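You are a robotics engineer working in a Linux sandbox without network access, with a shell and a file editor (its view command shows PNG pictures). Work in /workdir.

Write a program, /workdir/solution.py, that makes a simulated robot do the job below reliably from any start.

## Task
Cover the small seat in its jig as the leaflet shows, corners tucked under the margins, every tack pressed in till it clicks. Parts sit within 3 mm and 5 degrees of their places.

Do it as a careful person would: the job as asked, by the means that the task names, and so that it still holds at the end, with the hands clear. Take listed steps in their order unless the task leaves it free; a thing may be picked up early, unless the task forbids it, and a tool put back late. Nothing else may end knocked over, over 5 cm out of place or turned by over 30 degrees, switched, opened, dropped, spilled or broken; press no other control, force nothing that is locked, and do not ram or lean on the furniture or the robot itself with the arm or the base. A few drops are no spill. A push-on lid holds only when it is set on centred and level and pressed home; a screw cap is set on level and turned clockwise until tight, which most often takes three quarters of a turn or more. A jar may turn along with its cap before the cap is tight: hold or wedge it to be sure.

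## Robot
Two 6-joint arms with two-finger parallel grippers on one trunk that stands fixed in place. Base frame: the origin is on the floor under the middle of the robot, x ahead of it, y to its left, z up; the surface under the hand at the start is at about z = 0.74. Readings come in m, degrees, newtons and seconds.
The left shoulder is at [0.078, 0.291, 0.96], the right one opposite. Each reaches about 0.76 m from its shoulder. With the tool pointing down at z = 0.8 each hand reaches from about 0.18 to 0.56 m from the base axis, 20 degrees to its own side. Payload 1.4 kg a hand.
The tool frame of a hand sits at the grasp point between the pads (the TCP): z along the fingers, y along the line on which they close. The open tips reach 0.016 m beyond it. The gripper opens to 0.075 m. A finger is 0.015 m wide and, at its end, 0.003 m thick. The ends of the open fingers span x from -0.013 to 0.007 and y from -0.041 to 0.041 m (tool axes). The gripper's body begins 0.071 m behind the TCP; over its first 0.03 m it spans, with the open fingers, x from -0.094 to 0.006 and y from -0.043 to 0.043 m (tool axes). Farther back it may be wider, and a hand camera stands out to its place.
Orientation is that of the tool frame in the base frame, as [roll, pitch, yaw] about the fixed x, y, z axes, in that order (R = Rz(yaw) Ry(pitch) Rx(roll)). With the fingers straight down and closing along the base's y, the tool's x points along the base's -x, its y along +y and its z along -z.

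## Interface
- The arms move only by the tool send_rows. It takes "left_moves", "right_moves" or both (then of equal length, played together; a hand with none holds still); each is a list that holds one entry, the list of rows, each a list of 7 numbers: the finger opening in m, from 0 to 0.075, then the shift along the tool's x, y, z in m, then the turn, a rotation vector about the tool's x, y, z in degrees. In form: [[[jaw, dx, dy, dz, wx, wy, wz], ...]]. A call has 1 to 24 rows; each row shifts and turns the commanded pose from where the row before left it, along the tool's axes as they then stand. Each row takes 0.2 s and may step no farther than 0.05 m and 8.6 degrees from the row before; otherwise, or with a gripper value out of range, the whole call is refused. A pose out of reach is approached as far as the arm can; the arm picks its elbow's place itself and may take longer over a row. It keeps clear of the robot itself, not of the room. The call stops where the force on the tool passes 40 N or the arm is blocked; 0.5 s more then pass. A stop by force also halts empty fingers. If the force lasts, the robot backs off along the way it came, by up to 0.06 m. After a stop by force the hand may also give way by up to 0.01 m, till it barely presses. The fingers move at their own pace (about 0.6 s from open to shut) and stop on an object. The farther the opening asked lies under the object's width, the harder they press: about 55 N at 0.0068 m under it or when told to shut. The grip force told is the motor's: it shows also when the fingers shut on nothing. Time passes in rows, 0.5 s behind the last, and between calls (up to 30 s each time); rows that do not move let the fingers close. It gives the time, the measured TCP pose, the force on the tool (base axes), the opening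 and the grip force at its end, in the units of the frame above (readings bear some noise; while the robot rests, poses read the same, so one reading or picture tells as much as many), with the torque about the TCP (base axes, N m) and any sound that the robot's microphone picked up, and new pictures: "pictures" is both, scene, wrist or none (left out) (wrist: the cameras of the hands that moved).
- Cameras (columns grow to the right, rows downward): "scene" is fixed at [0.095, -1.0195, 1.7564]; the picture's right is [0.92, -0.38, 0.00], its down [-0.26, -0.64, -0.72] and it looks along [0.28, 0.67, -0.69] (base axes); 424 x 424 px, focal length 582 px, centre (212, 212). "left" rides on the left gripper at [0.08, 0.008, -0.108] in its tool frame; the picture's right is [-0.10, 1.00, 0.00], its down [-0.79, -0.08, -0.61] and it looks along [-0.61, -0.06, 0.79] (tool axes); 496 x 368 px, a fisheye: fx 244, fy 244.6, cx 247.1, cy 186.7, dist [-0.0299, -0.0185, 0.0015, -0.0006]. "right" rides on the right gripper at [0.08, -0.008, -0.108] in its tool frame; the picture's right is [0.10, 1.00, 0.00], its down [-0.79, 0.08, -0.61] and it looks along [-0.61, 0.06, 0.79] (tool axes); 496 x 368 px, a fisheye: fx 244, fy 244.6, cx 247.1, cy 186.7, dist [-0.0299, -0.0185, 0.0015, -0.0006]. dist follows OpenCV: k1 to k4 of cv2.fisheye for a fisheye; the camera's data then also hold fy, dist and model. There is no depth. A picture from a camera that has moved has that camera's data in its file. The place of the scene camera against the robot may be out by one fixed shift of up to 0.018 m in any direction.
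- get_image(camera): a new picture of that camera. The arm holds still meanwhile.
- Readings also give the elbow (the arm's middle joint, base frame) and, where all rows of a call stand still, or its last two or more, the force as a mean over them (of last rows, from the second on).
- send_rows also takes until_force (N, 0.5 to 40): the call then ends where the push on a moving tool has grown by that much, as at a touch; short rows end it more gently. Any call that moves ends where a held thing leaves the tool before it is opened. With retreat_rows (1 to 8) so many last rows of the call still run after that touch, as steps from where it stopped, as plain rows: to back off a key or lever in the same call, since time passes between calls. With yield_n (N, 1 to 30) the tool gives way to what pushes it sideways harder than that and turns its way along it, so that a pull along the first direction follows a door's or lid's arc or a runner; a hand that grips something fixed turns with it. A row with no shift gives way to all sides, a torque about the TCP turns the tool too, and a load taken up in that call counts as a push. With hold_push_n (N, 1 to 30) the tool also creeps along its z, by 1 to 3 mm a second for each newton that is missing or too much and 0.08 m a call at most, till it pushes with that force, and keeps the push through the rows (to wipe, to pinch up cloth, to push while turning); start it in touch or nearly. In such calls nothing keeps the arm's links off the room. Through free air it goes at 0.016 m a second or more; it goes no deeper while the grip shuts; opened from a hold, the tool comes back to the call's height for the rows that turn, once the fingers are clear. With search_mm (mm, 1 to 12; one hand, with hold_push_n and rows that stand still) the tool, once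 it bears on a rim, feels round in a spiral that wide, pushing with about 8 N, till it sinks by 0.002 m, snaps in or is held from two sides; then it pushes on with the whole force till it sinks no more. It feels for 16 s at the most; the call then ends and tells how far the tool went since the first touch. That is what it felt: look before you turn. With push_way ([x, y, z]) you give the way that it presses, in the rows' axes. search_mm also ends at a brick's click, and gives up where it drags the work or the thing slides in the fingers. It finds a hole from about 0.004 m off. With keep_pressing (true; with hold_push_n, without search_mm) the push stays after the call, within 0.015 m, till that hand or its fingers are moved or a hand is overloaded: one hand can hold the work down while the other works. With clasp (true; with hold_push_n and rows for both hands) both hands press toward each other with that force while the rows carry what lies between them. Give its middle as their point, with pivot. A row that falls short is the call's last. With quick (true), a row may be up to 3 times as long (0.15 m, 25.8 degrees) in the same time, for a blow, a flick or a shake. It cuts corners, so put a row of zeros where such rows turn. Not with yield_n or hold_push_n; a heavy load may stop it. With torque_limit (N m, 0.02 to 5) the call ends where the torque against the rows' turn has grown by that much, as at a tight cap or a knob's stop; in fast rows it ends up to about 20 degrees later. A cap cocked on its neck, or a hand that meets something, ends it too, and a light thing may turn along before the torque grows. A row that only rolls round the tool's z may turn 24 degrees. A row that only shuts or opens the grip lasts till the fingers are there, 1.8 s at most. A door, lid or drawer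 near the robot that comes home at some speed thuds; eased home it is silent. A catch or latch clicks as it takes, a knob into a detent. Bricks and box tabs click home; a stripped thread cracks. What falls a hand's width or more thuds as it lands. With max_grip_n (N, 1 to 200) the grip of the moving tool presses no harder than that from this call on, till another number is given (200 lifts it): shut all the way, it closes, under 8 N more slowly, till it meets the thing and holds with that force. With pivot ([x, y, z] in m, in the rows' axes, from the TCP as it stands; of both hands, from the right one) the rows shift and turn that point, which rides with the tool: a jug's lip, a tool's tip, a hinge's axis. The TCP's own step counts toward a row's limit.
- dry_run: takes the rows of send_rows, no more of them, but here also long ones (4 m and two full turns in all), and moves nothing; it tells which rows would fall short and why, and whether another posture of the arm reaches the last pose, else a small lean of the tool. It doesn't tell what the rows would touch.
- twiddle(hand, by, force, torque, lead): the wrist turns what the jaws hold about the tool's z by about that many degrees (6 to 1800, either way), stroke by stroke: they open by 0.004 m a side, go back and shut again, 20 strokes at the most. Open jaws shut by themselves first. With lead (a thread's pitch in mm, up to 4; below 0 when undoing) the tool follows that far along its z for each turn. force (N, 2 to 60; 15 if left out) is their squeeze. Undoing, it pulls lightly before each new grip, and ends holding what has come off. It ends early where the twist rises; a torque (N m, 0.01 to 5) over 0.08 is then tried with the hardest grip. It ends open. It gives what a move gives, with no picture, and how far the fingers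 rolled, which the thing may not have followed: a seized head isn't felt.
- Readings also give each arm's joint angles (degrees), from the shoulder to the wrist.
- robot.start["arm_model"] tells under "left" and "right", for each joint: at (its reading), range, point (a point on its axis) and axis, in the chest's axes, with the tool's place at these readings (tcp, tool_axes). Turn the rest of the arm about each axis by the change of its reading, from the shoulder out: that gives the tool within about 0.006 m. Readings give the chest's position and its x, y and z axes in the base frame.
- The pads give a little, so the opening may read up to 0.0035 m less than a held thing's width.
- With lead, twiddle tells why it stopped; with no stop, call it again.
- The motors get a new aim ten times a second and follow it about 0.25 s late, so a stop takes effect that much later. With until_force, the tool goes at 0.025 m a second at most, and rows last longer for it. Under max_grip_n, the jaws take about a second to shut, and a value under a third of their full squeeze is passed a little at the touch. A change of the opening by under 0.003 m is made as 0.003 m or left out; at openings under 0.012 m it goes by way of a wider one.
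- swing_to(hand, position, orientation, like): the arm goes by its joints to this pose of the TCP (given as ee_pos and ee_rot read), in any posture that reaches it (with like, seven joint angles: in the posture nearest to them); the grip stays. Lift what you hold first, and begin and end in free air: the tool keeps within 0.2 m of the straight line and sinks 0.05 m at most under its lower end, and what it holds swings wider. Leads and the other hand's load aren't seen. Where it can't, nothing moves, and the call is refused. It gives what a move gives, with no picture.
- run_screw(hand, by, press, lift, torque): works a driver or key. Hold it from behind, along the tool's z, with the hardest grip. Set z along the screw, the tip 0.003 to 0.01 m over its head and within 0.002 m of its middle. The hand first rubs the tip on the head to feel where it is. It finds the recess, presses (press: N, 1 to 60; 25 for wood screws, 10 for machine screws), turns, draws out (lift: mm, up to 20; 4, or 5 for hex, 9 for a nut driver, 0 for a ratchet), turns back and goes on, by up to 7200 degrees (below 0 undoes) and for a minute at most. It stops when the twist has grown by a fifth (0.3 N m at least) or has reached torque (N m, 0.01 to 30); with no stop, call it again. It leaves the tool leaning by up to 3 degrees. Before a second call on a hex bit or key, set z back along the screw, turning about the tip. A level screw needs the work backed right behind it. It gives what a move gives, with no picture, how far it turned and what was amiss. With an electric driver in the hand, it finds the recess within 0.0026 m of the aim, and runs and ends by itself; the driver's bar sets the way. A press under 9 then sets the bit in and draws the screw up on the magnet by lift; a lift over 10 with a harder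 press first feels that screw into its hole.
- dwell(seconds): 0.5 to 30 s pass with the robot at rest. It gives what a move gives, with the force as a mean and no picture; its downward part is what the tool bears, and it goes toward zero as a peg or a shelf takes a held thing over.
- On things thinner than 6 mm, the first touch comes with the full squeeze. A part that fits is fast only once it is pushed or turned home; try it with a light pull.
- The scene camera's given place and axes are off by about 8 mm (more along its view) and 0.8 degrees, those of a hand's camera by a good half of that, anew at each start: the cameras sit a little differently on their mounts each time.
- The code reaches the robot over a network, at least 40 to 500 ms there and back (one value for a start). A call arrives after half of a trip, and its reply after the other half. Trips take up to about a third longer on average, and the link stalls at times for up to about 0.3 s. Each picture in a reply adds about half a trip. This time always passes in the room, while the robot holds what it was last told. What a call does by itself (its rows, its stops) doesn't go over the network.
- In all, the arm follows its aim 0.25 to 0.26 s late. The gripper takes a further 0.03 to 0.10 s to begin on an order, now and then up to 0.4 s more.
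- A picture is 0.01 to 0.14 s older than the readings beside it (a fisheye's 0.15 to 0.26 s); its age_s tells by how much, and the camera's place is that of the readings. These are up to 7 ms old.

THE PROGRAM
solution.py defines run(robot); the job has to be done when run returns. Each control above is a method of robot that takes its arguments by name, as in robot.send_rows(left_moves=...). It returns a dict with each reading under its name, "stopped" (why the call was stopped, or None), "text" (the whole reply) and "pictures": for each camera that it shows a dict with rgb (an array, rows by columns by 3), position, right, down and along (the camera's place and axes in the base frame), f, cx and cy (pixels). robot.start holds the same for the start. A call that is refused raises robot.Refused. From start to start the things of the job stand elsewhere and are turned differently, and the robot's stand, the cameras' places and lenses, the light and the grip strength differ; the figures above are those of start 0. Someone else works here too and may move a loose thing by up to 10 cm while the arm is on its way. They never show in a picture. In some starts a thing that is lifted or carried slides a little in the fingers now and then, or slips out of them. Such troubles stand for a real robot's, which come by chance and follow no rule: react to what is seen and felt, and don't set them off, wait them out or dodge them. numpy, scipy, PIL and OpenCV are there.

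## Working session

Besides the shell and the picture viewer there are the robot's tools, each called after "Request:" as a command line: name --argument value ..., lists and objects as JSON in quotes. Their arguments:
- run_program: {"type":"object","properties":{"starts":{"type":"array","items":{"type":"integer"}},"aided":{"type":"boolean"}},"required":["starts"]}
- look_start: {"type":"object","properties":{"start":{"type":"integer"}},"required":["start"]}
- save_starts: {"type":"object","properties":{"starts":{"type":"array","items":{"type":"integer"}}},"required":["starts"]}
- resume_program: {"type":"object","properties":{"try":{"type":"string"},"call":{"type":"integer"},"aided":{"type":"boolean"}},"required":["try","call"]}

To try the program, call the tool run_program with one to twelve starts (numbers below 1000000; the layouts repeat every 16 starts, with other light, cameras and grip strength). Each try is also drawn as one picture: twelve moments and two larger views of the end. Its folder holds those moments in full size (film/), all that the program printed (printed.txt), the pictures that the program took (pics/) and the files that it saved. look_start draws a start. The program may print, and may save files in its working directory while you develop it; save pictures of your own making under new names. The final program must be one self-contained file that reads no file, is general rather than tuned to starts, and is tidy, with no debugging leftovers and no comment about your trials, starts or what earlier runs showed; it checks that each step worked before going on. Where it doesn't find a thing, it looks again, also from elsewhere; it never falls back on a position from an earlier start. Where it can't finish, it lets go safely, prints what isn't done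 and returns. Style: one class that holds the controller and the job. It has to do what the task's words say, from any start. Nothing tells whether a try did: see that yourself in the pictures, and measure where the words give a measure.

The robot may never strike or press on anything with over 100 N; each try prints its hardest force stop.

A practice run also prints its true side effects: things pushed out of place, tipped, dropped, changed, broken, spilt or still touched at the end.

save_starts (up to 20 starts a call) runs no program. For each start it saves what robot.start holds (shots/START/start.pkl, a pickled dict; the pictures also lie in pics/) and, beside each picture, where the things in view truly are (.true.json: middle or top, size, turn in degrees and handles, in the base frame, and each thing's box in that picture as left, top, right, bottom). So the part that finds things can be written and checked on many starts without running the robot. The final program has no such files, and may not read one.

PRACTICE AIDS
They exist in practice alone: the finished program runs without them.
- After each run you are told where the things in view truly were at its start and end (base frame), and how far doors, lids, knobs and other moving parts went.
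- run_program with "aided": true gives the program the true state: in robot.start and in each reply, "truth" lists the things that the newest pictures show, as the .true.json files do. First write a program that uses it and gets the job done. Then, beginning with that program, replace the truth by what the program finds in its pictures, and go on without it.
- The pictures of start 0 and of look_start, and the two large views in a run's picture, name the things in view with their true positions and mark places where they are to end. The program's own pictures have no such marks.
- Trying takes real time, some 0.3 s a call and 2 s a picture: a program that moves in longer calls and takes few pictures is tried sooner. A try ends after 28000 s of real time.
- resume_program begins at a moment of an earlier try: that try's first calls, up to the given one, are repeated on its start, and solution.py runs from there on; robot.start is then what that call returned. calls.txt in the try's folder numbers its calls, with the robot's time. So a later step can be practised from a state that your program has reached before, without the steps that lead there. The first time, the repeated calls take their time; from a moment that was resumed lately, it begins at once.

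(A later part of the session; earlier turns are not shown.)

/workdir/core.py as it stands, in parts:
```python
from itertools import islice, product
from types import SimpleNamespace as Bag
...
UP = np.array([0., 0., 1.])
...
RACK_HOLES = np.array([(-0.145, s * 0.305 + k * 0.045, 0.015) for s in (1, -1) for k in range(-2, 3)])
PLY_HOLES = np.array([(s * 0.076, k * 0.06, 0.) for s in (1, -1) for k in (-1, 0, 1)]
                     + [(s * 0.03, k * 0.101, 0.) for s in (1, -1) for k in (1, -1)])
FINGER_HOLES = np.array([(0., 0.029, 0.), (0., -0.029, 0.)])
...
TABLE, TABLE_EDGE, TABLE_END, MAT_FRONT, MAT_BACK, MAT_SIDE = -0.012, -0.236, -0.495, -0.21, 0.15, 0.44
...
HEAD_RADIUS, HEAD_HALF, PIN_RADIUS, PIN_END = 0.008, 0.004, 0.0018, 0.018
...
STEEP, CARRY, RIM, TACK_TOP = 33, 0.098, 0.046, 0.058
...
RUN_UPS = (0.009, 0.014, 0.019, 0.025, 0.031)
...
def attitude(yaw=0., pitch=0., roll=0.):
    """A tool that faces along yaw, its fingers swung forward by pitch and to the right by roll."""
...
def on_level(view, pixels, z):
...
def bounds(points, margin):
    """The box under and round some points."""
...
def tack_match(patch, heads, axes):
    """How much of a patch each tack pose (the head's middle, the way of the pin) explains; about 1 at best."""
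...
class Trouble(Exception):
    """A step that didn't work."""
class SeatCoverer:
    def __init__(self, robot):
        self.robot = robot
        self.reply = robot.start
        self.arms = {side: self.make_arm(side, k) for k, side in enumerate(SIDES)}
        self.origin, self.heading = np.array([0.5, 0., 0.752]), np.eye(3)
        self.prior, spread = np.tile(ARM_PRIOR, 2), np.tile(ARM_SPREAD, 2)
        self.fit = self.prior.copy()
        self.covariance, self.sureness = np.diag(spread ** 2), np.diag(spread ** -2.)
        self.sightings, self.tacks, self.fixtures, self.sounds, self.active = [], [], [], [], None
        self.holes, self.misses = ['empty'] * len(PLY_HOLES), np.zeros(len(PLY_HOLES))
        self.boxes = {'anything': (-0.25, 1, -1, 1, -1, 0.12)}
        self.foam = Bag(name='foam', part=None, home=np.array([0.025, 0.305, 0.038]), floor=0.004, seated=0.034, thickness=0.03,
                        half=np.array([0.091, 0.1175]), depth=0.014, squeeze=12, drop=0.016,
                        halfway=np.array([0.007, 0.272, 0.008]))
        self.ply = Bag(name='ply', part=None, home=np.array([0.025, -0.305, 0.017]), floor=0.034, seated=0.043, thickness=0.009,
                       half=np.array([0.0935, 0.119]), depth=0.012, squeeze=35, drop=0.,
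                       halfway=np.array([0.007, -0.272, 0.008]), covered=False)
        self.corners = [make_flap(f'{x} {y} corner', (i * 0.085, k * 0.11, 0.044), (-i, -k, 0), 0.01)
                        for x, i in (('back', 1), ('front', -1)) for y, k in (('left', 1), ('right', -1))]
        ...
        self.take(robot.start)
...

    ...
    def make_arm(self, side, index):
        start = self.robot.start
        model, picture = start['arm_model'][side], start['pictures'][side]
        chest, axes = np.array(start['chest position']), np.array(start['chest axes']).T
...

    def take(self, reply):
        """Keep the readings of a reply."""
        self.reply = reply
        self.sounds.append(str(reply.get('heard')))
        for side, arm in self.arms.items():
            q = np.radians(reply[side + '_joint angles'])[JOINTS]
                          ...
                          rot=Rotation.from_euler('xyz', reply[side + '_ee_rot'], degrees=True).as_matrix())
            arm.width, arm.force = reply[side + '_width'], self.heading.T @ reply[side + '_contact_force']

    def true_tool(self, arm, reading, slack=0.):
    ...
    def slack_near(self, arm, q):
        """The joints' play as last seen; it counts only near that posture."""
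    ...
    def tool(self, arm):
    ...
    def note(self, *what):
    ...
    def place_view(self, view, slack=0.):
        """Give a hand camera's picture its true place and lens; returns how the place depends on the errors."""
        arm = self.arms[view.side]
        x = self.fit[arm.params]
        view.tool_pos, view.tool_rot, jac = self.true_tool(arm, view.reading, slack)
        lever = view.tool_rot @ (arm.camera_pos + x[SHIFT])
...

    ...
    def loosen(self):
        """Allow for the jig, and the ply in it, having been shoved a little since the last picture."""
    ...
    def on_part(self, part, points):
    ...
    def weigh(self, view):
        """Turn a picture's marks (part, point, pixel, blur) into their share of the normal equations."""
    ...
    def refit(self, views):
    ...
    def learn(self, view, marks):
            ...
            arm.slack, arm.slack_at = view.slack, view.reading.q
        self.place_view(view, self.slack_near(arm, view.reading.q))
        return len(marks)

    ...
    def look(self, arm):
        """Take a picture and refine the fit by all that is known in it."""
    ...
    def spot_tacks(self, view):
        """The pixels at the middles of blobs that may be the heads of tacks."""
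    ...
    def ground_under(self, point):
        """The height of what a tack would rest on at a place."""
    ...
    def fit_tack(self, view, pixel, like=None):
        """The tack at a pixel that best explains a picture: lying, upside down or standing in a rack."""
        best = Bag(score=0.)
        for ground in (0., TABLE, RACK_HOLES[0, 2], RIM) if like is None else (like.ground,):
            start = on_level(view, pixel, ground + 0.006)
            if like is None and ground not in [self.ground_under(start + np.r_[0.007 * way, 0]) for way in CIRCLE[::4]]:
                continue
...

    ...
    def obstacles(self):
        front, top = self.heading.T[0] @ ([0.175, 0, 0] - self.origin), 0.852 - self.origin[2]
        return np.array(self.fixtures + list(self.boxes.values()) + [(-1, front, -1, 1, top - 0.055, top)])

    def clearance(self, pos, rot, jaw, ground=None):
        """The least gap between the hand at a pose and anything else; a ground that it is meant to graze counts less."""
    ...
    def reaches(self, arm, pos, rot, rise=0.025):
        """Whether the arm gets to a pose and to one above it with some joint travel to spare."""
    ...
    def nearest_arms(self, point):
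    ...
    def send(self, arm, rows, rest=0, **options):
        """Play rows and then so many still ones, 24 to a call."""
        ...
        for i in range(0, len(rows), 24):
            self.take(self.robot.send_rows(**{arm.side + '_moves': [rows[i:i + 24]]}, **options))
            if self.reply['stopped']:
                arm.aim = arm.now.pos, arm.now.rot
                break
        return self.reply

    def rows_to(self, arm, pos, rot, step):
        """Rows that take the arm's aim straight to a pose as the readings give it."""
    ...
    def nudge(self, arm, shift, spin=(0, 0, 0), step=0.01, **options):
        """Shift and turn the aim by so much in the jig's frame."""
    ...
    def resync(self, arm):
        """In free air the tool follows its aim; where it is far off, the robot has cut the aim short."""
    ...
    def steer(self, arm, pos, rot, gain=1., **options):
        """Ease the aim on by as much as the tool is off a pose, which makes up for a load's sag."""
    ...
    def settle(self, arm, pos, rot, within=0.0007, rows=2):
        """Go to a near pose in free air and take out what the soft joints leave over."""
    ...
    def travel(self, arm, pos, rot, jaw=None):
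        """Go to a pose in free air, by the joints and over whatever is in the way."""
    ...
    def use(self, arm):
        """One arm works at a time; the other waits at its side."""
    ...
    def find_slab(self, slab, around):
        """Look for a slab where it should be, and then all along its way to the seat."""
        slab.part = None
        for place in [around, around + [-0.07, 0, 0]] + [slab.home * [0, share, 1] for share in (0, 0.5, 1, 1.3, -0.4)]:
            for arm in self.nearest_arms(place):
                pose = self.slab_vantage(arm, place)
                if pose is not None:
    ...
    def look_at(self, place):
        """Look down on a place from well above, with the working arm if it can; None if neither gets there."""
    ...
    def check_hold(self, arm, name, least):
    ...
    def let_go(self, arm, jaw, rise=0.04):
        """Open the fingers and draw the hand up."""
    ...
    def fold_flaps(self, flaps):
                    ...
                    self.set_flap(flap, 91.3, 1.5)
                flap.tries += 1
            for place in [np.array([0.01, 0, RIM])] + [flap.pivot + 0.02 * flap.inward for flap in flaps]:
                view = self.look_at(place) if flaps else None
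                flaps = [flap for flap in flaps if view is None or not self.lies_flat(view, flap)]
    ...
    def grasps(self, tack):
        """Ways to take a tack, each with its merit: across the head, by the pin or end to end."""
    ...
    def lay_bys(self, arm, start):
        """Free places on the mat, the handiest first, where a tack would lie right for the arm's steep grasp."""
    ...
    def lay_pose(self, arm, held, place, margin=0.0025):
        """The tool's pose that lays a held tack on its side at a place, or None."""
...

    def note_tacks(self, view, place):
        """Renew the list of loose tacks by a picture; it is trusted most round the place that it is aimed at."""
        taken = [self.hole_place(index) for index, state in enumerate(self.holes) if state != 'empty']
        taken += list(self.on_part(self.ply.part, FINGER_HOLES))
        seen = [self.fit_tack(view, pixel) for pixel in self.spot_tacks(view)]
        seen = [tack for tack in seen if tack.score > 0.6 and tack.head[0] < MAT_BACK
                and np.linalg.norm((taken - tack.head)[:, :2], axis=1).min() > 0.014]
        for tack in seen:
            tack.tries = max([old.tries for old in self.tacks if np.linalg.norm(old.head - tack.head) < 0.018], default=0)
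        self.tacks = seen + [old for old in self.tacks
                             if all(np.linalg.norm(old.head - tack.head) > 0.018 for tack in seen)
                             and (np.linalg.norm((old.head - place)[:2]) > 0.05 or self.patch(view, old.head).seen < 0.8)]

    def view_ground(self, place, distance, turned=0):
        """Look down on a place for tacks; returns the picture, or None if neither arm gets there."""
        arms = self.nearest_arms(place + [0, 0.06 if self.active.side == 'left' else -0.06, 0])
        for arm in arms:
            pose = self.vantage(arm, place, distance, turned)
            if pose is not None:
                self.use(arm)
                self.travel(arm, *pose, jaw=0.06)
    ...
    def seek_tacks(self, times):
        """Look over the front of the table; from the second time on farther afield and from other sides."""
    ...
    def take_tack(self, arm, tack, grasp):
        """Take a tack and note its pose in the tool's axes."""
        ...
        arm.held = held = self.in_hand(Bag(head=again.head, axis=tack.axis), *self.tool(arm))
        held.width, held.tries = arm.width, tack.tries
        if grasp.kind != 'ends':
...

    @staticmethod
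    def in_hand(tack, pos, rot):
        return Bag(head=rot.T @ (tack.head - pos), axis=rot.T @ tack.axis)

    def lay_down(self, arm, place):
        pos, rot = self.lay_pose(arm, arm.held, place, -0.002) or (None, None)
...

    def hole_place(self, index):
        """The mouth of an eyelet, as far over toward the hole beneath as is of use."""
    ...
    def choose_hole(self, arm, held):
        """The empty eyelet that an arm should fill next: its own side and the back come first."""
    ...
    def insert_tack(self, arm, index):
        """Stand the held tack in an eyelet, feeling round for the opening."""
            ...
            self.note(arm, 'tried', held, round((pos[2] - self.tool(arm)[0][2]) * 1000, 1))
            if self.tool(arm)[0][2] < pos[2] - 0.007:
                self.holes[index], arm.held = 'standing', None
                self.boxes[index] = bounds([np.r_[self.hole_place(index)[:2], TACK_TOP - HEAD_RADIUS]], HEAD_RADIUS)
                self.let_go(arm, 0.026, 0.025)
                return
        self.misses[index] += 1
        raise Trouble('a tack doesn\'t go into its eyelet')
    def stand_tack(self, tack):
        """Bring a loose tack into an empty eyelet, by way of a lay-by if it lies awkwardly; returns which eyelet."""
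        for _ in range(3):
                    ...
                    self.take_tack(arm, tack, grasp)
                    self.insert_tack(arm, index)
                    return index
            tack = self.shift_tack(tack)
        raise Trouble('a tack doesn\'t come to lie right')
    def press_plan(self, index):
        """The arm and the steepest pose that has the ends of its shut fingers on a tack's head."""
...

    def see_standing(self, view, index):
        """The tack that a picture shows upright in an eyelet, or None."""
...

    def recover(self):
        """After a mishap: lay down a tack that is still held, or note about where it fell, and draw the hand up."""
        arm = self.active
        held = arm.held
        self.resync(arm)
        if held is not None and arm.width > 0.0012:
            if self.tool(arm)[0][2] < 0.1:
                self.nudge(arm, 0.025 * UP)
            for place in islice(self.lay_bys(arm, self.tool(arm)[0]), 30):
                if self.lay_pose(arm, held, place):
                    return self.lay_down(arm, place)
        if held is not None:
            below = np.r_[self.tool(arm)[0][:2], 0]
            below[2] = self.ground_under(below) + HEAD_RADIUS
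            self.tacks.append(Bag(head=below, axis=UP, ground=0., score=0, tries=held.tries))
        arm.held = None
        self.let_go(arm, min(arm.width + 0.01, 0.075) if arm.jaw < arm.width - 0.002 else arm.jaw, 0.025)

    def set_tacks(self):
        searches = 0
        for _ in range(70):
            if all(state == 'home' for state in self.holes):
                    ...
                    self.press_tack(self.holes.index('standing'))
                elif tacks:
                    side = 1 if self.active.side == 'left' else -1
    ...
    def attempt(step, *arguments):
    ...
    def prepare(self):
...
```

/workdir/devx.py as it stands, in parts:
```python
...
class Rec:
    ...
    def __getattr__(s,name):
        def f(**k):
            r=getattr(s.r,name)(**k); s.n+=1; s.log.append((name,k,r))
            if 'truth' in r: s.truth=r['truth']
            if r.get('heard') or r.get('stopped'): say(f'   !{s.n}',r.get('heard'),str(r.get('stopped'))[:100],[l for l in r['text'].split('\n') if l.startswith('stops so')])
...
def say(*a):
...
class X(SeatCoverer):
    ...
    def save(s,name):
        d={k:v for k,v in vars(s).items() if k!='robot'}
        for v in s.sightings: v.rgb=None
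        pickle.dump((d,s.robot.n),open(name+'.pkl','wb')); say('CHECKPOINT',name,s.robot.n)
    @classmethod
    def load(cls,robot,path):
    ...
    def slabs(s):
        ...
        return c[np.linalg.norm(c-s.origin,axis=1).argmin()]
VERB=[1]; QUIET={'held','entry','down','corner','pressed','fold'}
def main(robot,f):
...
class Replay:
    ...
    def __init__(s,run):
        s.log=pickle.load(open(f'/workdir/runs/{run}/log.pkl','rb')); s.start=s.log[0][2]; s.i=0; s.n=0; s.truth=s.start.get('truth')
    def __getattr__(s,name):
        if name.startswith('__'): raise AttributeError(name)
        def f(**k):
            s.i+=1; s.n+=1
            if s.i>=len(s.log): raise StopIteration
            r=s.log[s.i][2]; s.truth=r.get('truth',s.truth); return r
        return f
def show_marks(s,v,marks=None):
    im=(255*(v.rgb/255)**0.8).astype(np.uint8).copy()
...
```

```bash
cd /workdir && cp core.py old_core7.py && cat runs/*/out.txt | grep -o '^   ![0-9]* [a-zA-Z, ]*' | awk '{print $2,$3}' | sort | uniq -c | sort -rn | head; python - <<'E'
import re
s=open('core.py').read()
def sub(a,b,n=1):
    global s
    assert s.count(a)==n,(s.count(a),a)
    s=s.replace(a,b)
def between(a,b,new):
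    global s
    i=s.index(a); k=s.index(b,i); s=s[:i]+new+s[k:]

sub("from itertools import islice, product","from itertools import islice, product, tee")
sub("self.sightings, self.tacks, self.fixtures, self.sounds, self.active = [], [], [], [], None",
    "self.sightings, self.tacks, self.phantoms, self.fixtures, self.active = [], [], [], [], None")
sub("        self.sounds.append(str(reply.get('heard')))\n","")
sub("""            arm.width, arm.force = reply[side + '_width'], self.heading.T @ reply[side + '_contact_force']
""","""            arm.width = reply[side + '_width']
        heard = str(reply.get('heard'))
        if self.ply.covered and ('snap' in heard or 'pop' in heard):
            nearest = np.linalg.norm((PLY_HOLES - self.tool(self.active)[0])[:, :2], axis=1).argmin()
            self.holes[nearest] = 'home' if heard.rfind('snap') > heard.rfind('pop') else 'standing'
""")
sub('''"""Keep the readings of a reply."""''','''"""Keep the readings of a reply. A snap or a pop comes from the tack nearest to the working hand."""''')
between("        arm = self.arms[view.side]\n        if marks:\n","        self.place_view(view, self.slack_near(arm, view.reading.q))\n        return len(marks)",
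"""        arm, view.marks = self.arms[view.side], marks
        if marks:
            sighting = Bag(side=view.side, reading=view.reading, marks=marks)
            self.sightings.append(sighting)
            own = [other for other in self.sightings if other.side == view.side]
            for _ in range(3):
                self.refit(own if len(own) < 16 else [sighting])
            self.weigh(sighting)
            arm.slack, arm.slack_at = sighting.slack, view.reading.q
""")
sub("""        best = Bag(score=0.)
        for ground in (0., TABLE, RACK_HOLES[0, 2], RIM) if like is None else (like.ground,):
""","""        best = Bag(score=0.)
        grounds = (RIM,) if self.ground_under(on_level(view, pixel, RIM)) == RIM else (0., TABLE, RACK_HOLES[0, 2])
        for ground in grounds if like is None else (like.ground,):
""")
between("    def note_tacks(","    def view_ground(",'''    def note_tacks(self, view, place):
        """Renew the list of loose tacks by a picture; it is trusted most round the place that it is aimed at."""
        taken = [self.hole_place(index) for index, state in enumerate(self.holes) if state != 'empty']
        taken += list(self.on_part(self.ply.part, FINGER_HOLES))
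        seen = [self.fit_tack(view, pixel) for pixel in self.spot_tacks(view)]
        seen = [tack for tack in seen if tack.score > 0.6 and tack.head[0] < MAT_BACK
                and np.linalg.norm((taken - tack.head)[:, :2], axis=1).min() > 0.018]
        for tack in seen:
            tack.tries = max([old.tries for old in self.tacks + self.phantoms
                              if np.linalg.norm(old.head - tack.head) < 0.018], default=2 * (tack.ground == RIM))
        unseen = [old for old in self.tacks if all(np.linalg.norm(old.head - tack.head) > 0.018 for tack in seen)]
        self.tacks = seen
        for old in unseen:
            if np.linalg.norm((old.head - place)[:2]) > 0.05 or self.patch(view, old.head).seen < 0.8:
                self.tacks.append(old)
            else:
                old.tries += 1
                self.phantoms.append(old)

''')
between("    def lay_down(","    def hole_place(",'''    def lay_down(self, arm, places):
        """Lay the held tack down at the first of some places that suits the way it is held; returns that place."""
        for place in islice(places, 40):
            pose = self.lay_pose(arm, arm.held, place, 0.0015)
            if pose is not None:
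                break
        else:
            raise Trouble('there is no room to lay a tack down')
        self.travel(arm, pose[0] + 0.02 * UP, pose[1])
        self.check_hold(arm, 'tack', arm.held.width - 0.002)
        self.steer(arm, *pose, rows=4)
        place.tries, arm.held = arm.held.tries, None
        self.tacks.append(place)
        self.let_go(arm, arm.width + 0.012)
        return place

    def shift_tack(self, tack):
        """Lay a tack down where an arm that reaches an empty eyelet can take it steeply; returns how it then lies."""
        pin_down = Bag(head=np.array([0., 0., 0.009]), axis=attitude(0, 90 - STEEP).T @ -UP)
        arms = self.nearest_arms(tack.head)
        ways = sorted(product(self.grasps(tack), arms), key=lambda way: 1.2 * (way[1] is not arms[0]) - way[0].merit)
        ways = list(islice(((grasp, arm) for grasp, arm in ways if self.reaches(arm, grasp.pos, grasp.rot)
                            and self.clearance(grasp.pos + 0.025 * UP, grasp.rot, grasp.jaw) > 0.004), 16))
        ways = ways[min(max(tack.tries - 2, 0) * 2, len(ways) // 2):]
        for user in (arm for arm in arms if self.choose_hole(arm, pin_down) is not None):
            places = self.lay_bys(user, tack.head)
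            for grasp, arm in ways:
                places, trials = tee(places)
                held = self.in_hand(tack, grasp.pos, grasp.rot)
                if any(self.lay_pose(arm, held, place) for place in islice(trials, 30)):
                    self.note(arm, 'shift', grasp.kind, round(grasp.yaw), grasp.pitch, round(grasp.merit, 1))
                    self.take_tack(arm, tack, grasp)
                    return self.lay_down(arm, places)
        raise Trouble('neither hand can get at a tack')

''')
sub("""            if self.tool(arm)[0][2] < pos[2] - 0.007:
                self.holes[index], arm.held = 'standing', None
                self.boxes[index] = bounds([np.r_[self.hole_place(index)[:2], TACK_TOP - HEAD_RADIUS]], HEAD_RADIUS)
                self.let_go(arm, 0.026, 0.025)
                return
""","""            if self.tool(arm)[0][2] < pos[2] - 0.007 or arm.width < held.width - 0.002:
                arm.held = None
                if self.holes[index] == 'empty':
                    self.holes[index] = 'standing'
                self.let_go(arm, 0.026, 0.025)
                return
""")
sub("""        return np.array(self.fixtures + list(self.boxes.values()) + [(-1, front, -1, 1, top - 0.055, top)])
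""","""        heads = [bounds([hole + (TACK_TOP - HEAD_RADIUS) * UP], HEAD_RADIUS)
                 for hole, state in zip(PLY_HOLES, self.holes) if state != 'empty']
        return np.array(self.fixtures + list(self.boxes.values()) + heads + [(-1, front, -1, 1, top - 0.055, top)])
""")
between("    def see_standing(","    def recover(",'''    def shows_head(self, view, index):
        """Whether a picture shows a tack's head on an eyelet; None where it can't tell."""
        head = np.r_[self.hole_place(index)[:2], TACK_TOP - HEAD_HALF]
        patch = self.patch(view, head)
        if patch.seen < 0.6 or patch.distance > 0.27 or patch.ray[2] > -0.5:
            return None
        score = tack_match(patch, head[None], -UP[None])[0]
        self.note(self.active, 'standing', index, round(score, 2))
        return score > 0

    def miss_tack(self, index):
        """Note that an eyelet has lost its tack, which may lie close by."""
        self.holes[index] = 'empty'
        self.misses[index] += 1
        self.tacks.append(Bag(head=self.hole_place(index) + HEAD_RADIUS * UP, axis=UP, ground=RIM, score=0, tries=0))

    def press_tack(self, index):
        """Press a standing tack till it clicks. The foam gives under a slow push, so the push is a brisk one."""
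        arm, pos, rot = self.press_plan(index)
        self.use(arm)
        for gap in RUN_UPS:
            self.travel(arm, pos + 0.025 * UP, rot, jaw=0.)
            if self.shows_head(self.look(arm), index) == False:
                self.miss_tack(index)
                raise Trouble('a tack doesn\\'t stand in its eyelet')
            if self.holes[index] == 'home':
                return
            self.settle(arm, pos + gap * UP, rot, within=0.0012)
            start, axes = arm.aim
            rows = self.rows_to(arm, start - (0.06 + gap) * UP, axes, 0.15)
            self.send(arm, rows + self.rows_to(arm, start + 0.01 * UP, axes, 0.15), quick=True)
            self.note(arm, 'jab', gap)
            self.loosen()
            if self.reply['stopped']:
                self.let_go(arm, 0., 0.02)
        if self.holes[index] != 'home':
            self.misses[index] += 1
            raise Trouble('a tack doesn\\'t click')

''')
sub("""            for place in islice(self.lay_bys(arm, self.tool(arm)[0]), 30):
                if self.lay_pose(arm, held, place):
                    return self.lay_down(arm, place)
""","""            self.lay_down(arm, self.lay_bys(arm, self.tool(arm)[0]))
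            return
""")
between("    def set_tacks(","    @staticmethod\n    def attempt",'''    def check_tacks(self):
        """Look over the seat for a head on every eyelet."""
        unchecked = list(range(len(self.holes)))
        for index in range(len(self.holes)):
            view = self.look_at(self.hole_place(index) * [0.5, 0.5, 1]) if index in unchecked else None
            for other in list(unchecked) if view else ():
                shows = self.shows_head(view, other)
                if shows is not None:
                    unchecked.remove(other)
                    if not shows:
                        self.miss_tack(other)
        return all(state == 'home' for state in self.holes)

    def set_tacks(self):
        searches = 0
        for _ in range(90):
            tacks = [tack for tack in self.tacks if tack.tries < 7]
            standing = [index for index, state in enumerate(self.holes) if state == 'standing' and self.misses[index] < 4]
            try:
                if self.active.held is not None:
                    self.recover()
                elif standing:
                    self.press_tack(standing[0])
                elif 'empty' not in self.holes:
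                    if self.check_tacks():
                        return
                    if 'empty' not in self.holes:
                        break
                elif tacks and (searches or min(tack.tries for tack in tacks) < 2):
                    side = 1 if self.active.side == 'left' else -1
                    tack = min(tacks, key=lambda tack: tack.tries + abs(tack.head[1]) + 0.8 * (side * tack.head[1] < -0.05))
                    tack.tries += 1
                    self.stand_tack(tack)
                elif searches < 6:
                    searches += 1
                    self.seek_tacks(searches - 1)
                else:
                    break
            except Trouble as trouble:
                print(f'{trouble}; going on')
                self.attempt(self.recover)
        raise Trouble(f'only {self.holes.count("home")} of the {len(self.holes)} tacks have clicked')

''')
sub("""lay-by if it lies awkwardly; returns which eyelet.""","lay-by if it lies awkwardly.")
sub("""                    self.insert_tack(arm, index)
                    return index
""","""                    self.insert_tack(arm, index)
                    return
""")
sub("""            slab.part = None
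            self.let_go(self.active, 0.053)
""","""            slab.part = None
            self.let_go(self.active, 0.053)
            self.loosen()
""")
sub("""                flap.tries += 1
""","""                flap.tries += 1
            self.loosen()
""")
sub("""            self.take(self.robot.send_rows(**{arm.side + '_moves': [rows[i:i + 24]]}, **options))
""","""            try:
                self.take(self.robot.send_rows(**{arm.side + '_moves': [rows[i:i + 24]]}, **options))
            except self.robot.Refused as refusal:
                arm.aim = arm.now.pos, arm.now.rot
                raise Trouble(f'a move was refused ({refusal})') from refusal
""")
s=s.rstrip()+'''

    def run(self):
        try:
            self.prepare()
            self.set_tacks()
            print('The seat is covered, and all ten tacks have clicked.')
        except Trouble as trouble:
            print(f'Not done: {trouble}.')
            if self.active is not None:
                self.attempt(self.recover)
        if self.active is not None:
            self.attempt(self.park, self.active)
'''
open('core.py','w').write(s)
E
grep -n "\.force\|sounds" core.py devx.py; cat > t33.py <<'E'
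from devx import *
import devx,core,time
core.print=lambda *a:None; devx.say=lambda *a:None
r=Replay('037_start0'); s=X.load(r,'runs/025_start0/folded.pkl'); VERB[0]=0
V,S=pickle.load(open('v37.pkl','rb'))
bad=[]
for n,(v,place,truth,holes) in enumerate(V):
    v.rgb=v.rgb.astype(np.float32)
    C=np.array([t[0] for t in truth]).reshape(-1,3)
    s.holes=[h if h!='empty' or not (i in(0,1) and len(C) and np.linalg.norm((C-PLY_HOLES[i])[:,:2],axis=1).min()<0.005) else 'home' for i,h in enumerate(holes)]; s.tacks=[]
    s.note_tacks(v,place)
    for t in s.tacks:
        if not len(C) or np.linalg.norm(C-t.head,axis=1).min()>0.015: print(n,np.round(t.head*1000),round(t.score,2),t.ground)
    for k in ('head','pin','on_table','rgb'): delattr(v,k)
E
time python t33.py
```

```text
      4 snap None
38 [-91. 125.  50.] 0.96 0.046
63 [-92. 125.  50.] 0.95 0.046
71 [-91. 125.  50.] 0.89 0.046
real	0m10.055s
user	0m9.588s
sys	0m0.426s
```

```bash
cd /workdir && python - <<'E'
import pickle,glob,cv2,numpy as np,os
l=pickle.load(open('runs/037_start0/log.pkl','rb'))
P=[p['rgb'] for _,_,r in l[1:] for p in (r.get('pictures') or {}).values()]
F=sorted(glob.glob('runs/037_start0/pics/*.png'),key=lambda f:int(os.path.basename(f).split('_')[0]))
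print(len(P),len(F),all((cv2.imread(f)[...,::-1]==p).all() for f,p in zip(F,P)))
print(sorted(os.listdir('runs/036_start18/pics'))[:10])
s=open('core.py').read()
def sub(a,b,n=1):
    global s
    assert s.count(a)==n,(s.count(a),a)
    s=s.replace(a,b)
def between(a,b,new):
    global s
    i=s.index(a); k=s.index(b,i); s=s[:i]+new+s[k:]
sub("tacks = [tack for tack in self.tacks if tack.tries < 7]","tacks = [tack for tack in self.tacks if tack.tries <= 2 * searches]")
sub("elif tacks and (searches or min(tack.tries for tack in tacks) < 2):","elif tacks:")
between("    def recover(","    def check_tacks(",'''    def recover(self):
        """After a mishap: lay down a tack that is still held, or note about where it fell, and draw the hand up."""
        arm = self.active
        held = arm.held
        self.resync(arm)
        if held is not None and arm.width > 0.0012:
            held.mishaps += 1
            if held.mishaps < 4:
                if self.tool(arm)[0][2] < 0.1:
                    self.nudge(arm, 0.025 * UP)
                self.lay_down(arm, self.lay_bys(arm, self.tool(arm)[0]))
                return
            self.nudge(arm, -self.tool(arm)[0][2] * UP, until_force=10)
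        if held is not None:
            below = np.r_[self.tool(arm)[0][:2], 0]
            below[2] = self.ground_under(below) + HEAD_RADIUS
            self.tacks.append(Bag(head=below, axis=UP, ground=0., score=0, tries=0))
        arm.held = None
        self.let_go(arm, min(arm.width + 0.01, 0.075) if arm.jaw < arm.width - 0.002 else arm.jaw, 0.025)

''')
sub("held.width, held.tries = arm.width, tack.tries","held.width, held.tries, held.mishaps = arm.width, tack.tries, 0")
open('core.py','w').write(s)

d=open('devx.py').read()
d=d.replace("""s.n+=1; s.log.append((name,k,r))
""","""s.n+=1
            s.log.append((name,k,{**r,'text':r['text'][-300:] if r.get('stopped') or r.get('heard') else '','pictures':{c:{**p,'rgb':None} for c,p in (r.get('pictures') or {}).items()}}))
""")
d=d.replace("""s.start=s.log[0][2]; s.i=0; s.n=0; s.truth=s.start.get('truth')
""","""s.start=s.log[0][2]; s.i=0; s.n=0; s.truth=s.start.get('truth')
        import glob
        P=[p for _,_,r in s.log[1:] for p in (r.get('pictures') or {}).values()]
        F=sorted(glob.glob(f'/workdir/runs/{run}/pics/*.png'),key=lambda f:int(os.path.basename(f).split('_')[0]))
        for p,f in zip(P[::-1],F[::-1]): p['file']=f
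""")
d=d.replace("""            r=s.log[s.i][2]; s.truth=r.get('truth',s.truth); return r
""","""            r=s.log[s.i][2]; s.truth=r.get('truth',s.truth)
            return {**r,'pictures':{c:{**p,'rgb':cv2.imread(p['file'])[...,::-1].copy()} for c,p in (r.get('pictures') or {}).items()}}
""")
d=d.replace("""        for v in s.sightings: v.rgb=None
""","")
d=d.replace("QUIET={'held','entry','down','corner','pressed','fold'}","QUIET={'held','entry','down','corner','pressed','fold','lifted','carried','over'}")
open('devx.py','w').write(d)
E
cat > solution.py <<'E'
import sys; sys.path.insert(0,'/workdir')
from devx import *
import time
class Y(X):
    def prepare(s):
        X.prepare(s); s.slabs(); s.save('folded')
def job(r):
    s=Y(r); VERB[0]=0
    try: s.run()
    finally: say(s.holes,'cpu',round(time.process_time()),'t',s.reply['time_s']); s.save('end')
def run(robot): main(robot,job)
E
free -m; nproc
```

```text
126 127 False
['000_left.json', '000_left.png', '000_right.json', '000_right.png', '000_scene.json', '000_scene.png', '004_right.json', '004_right.png', '008_left.json', '008_left.png']
               total        used        free      shared  buff/cache   available
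Mem:            3984         394        3230          13         586        3590
Swap:              0           0           0
2
```

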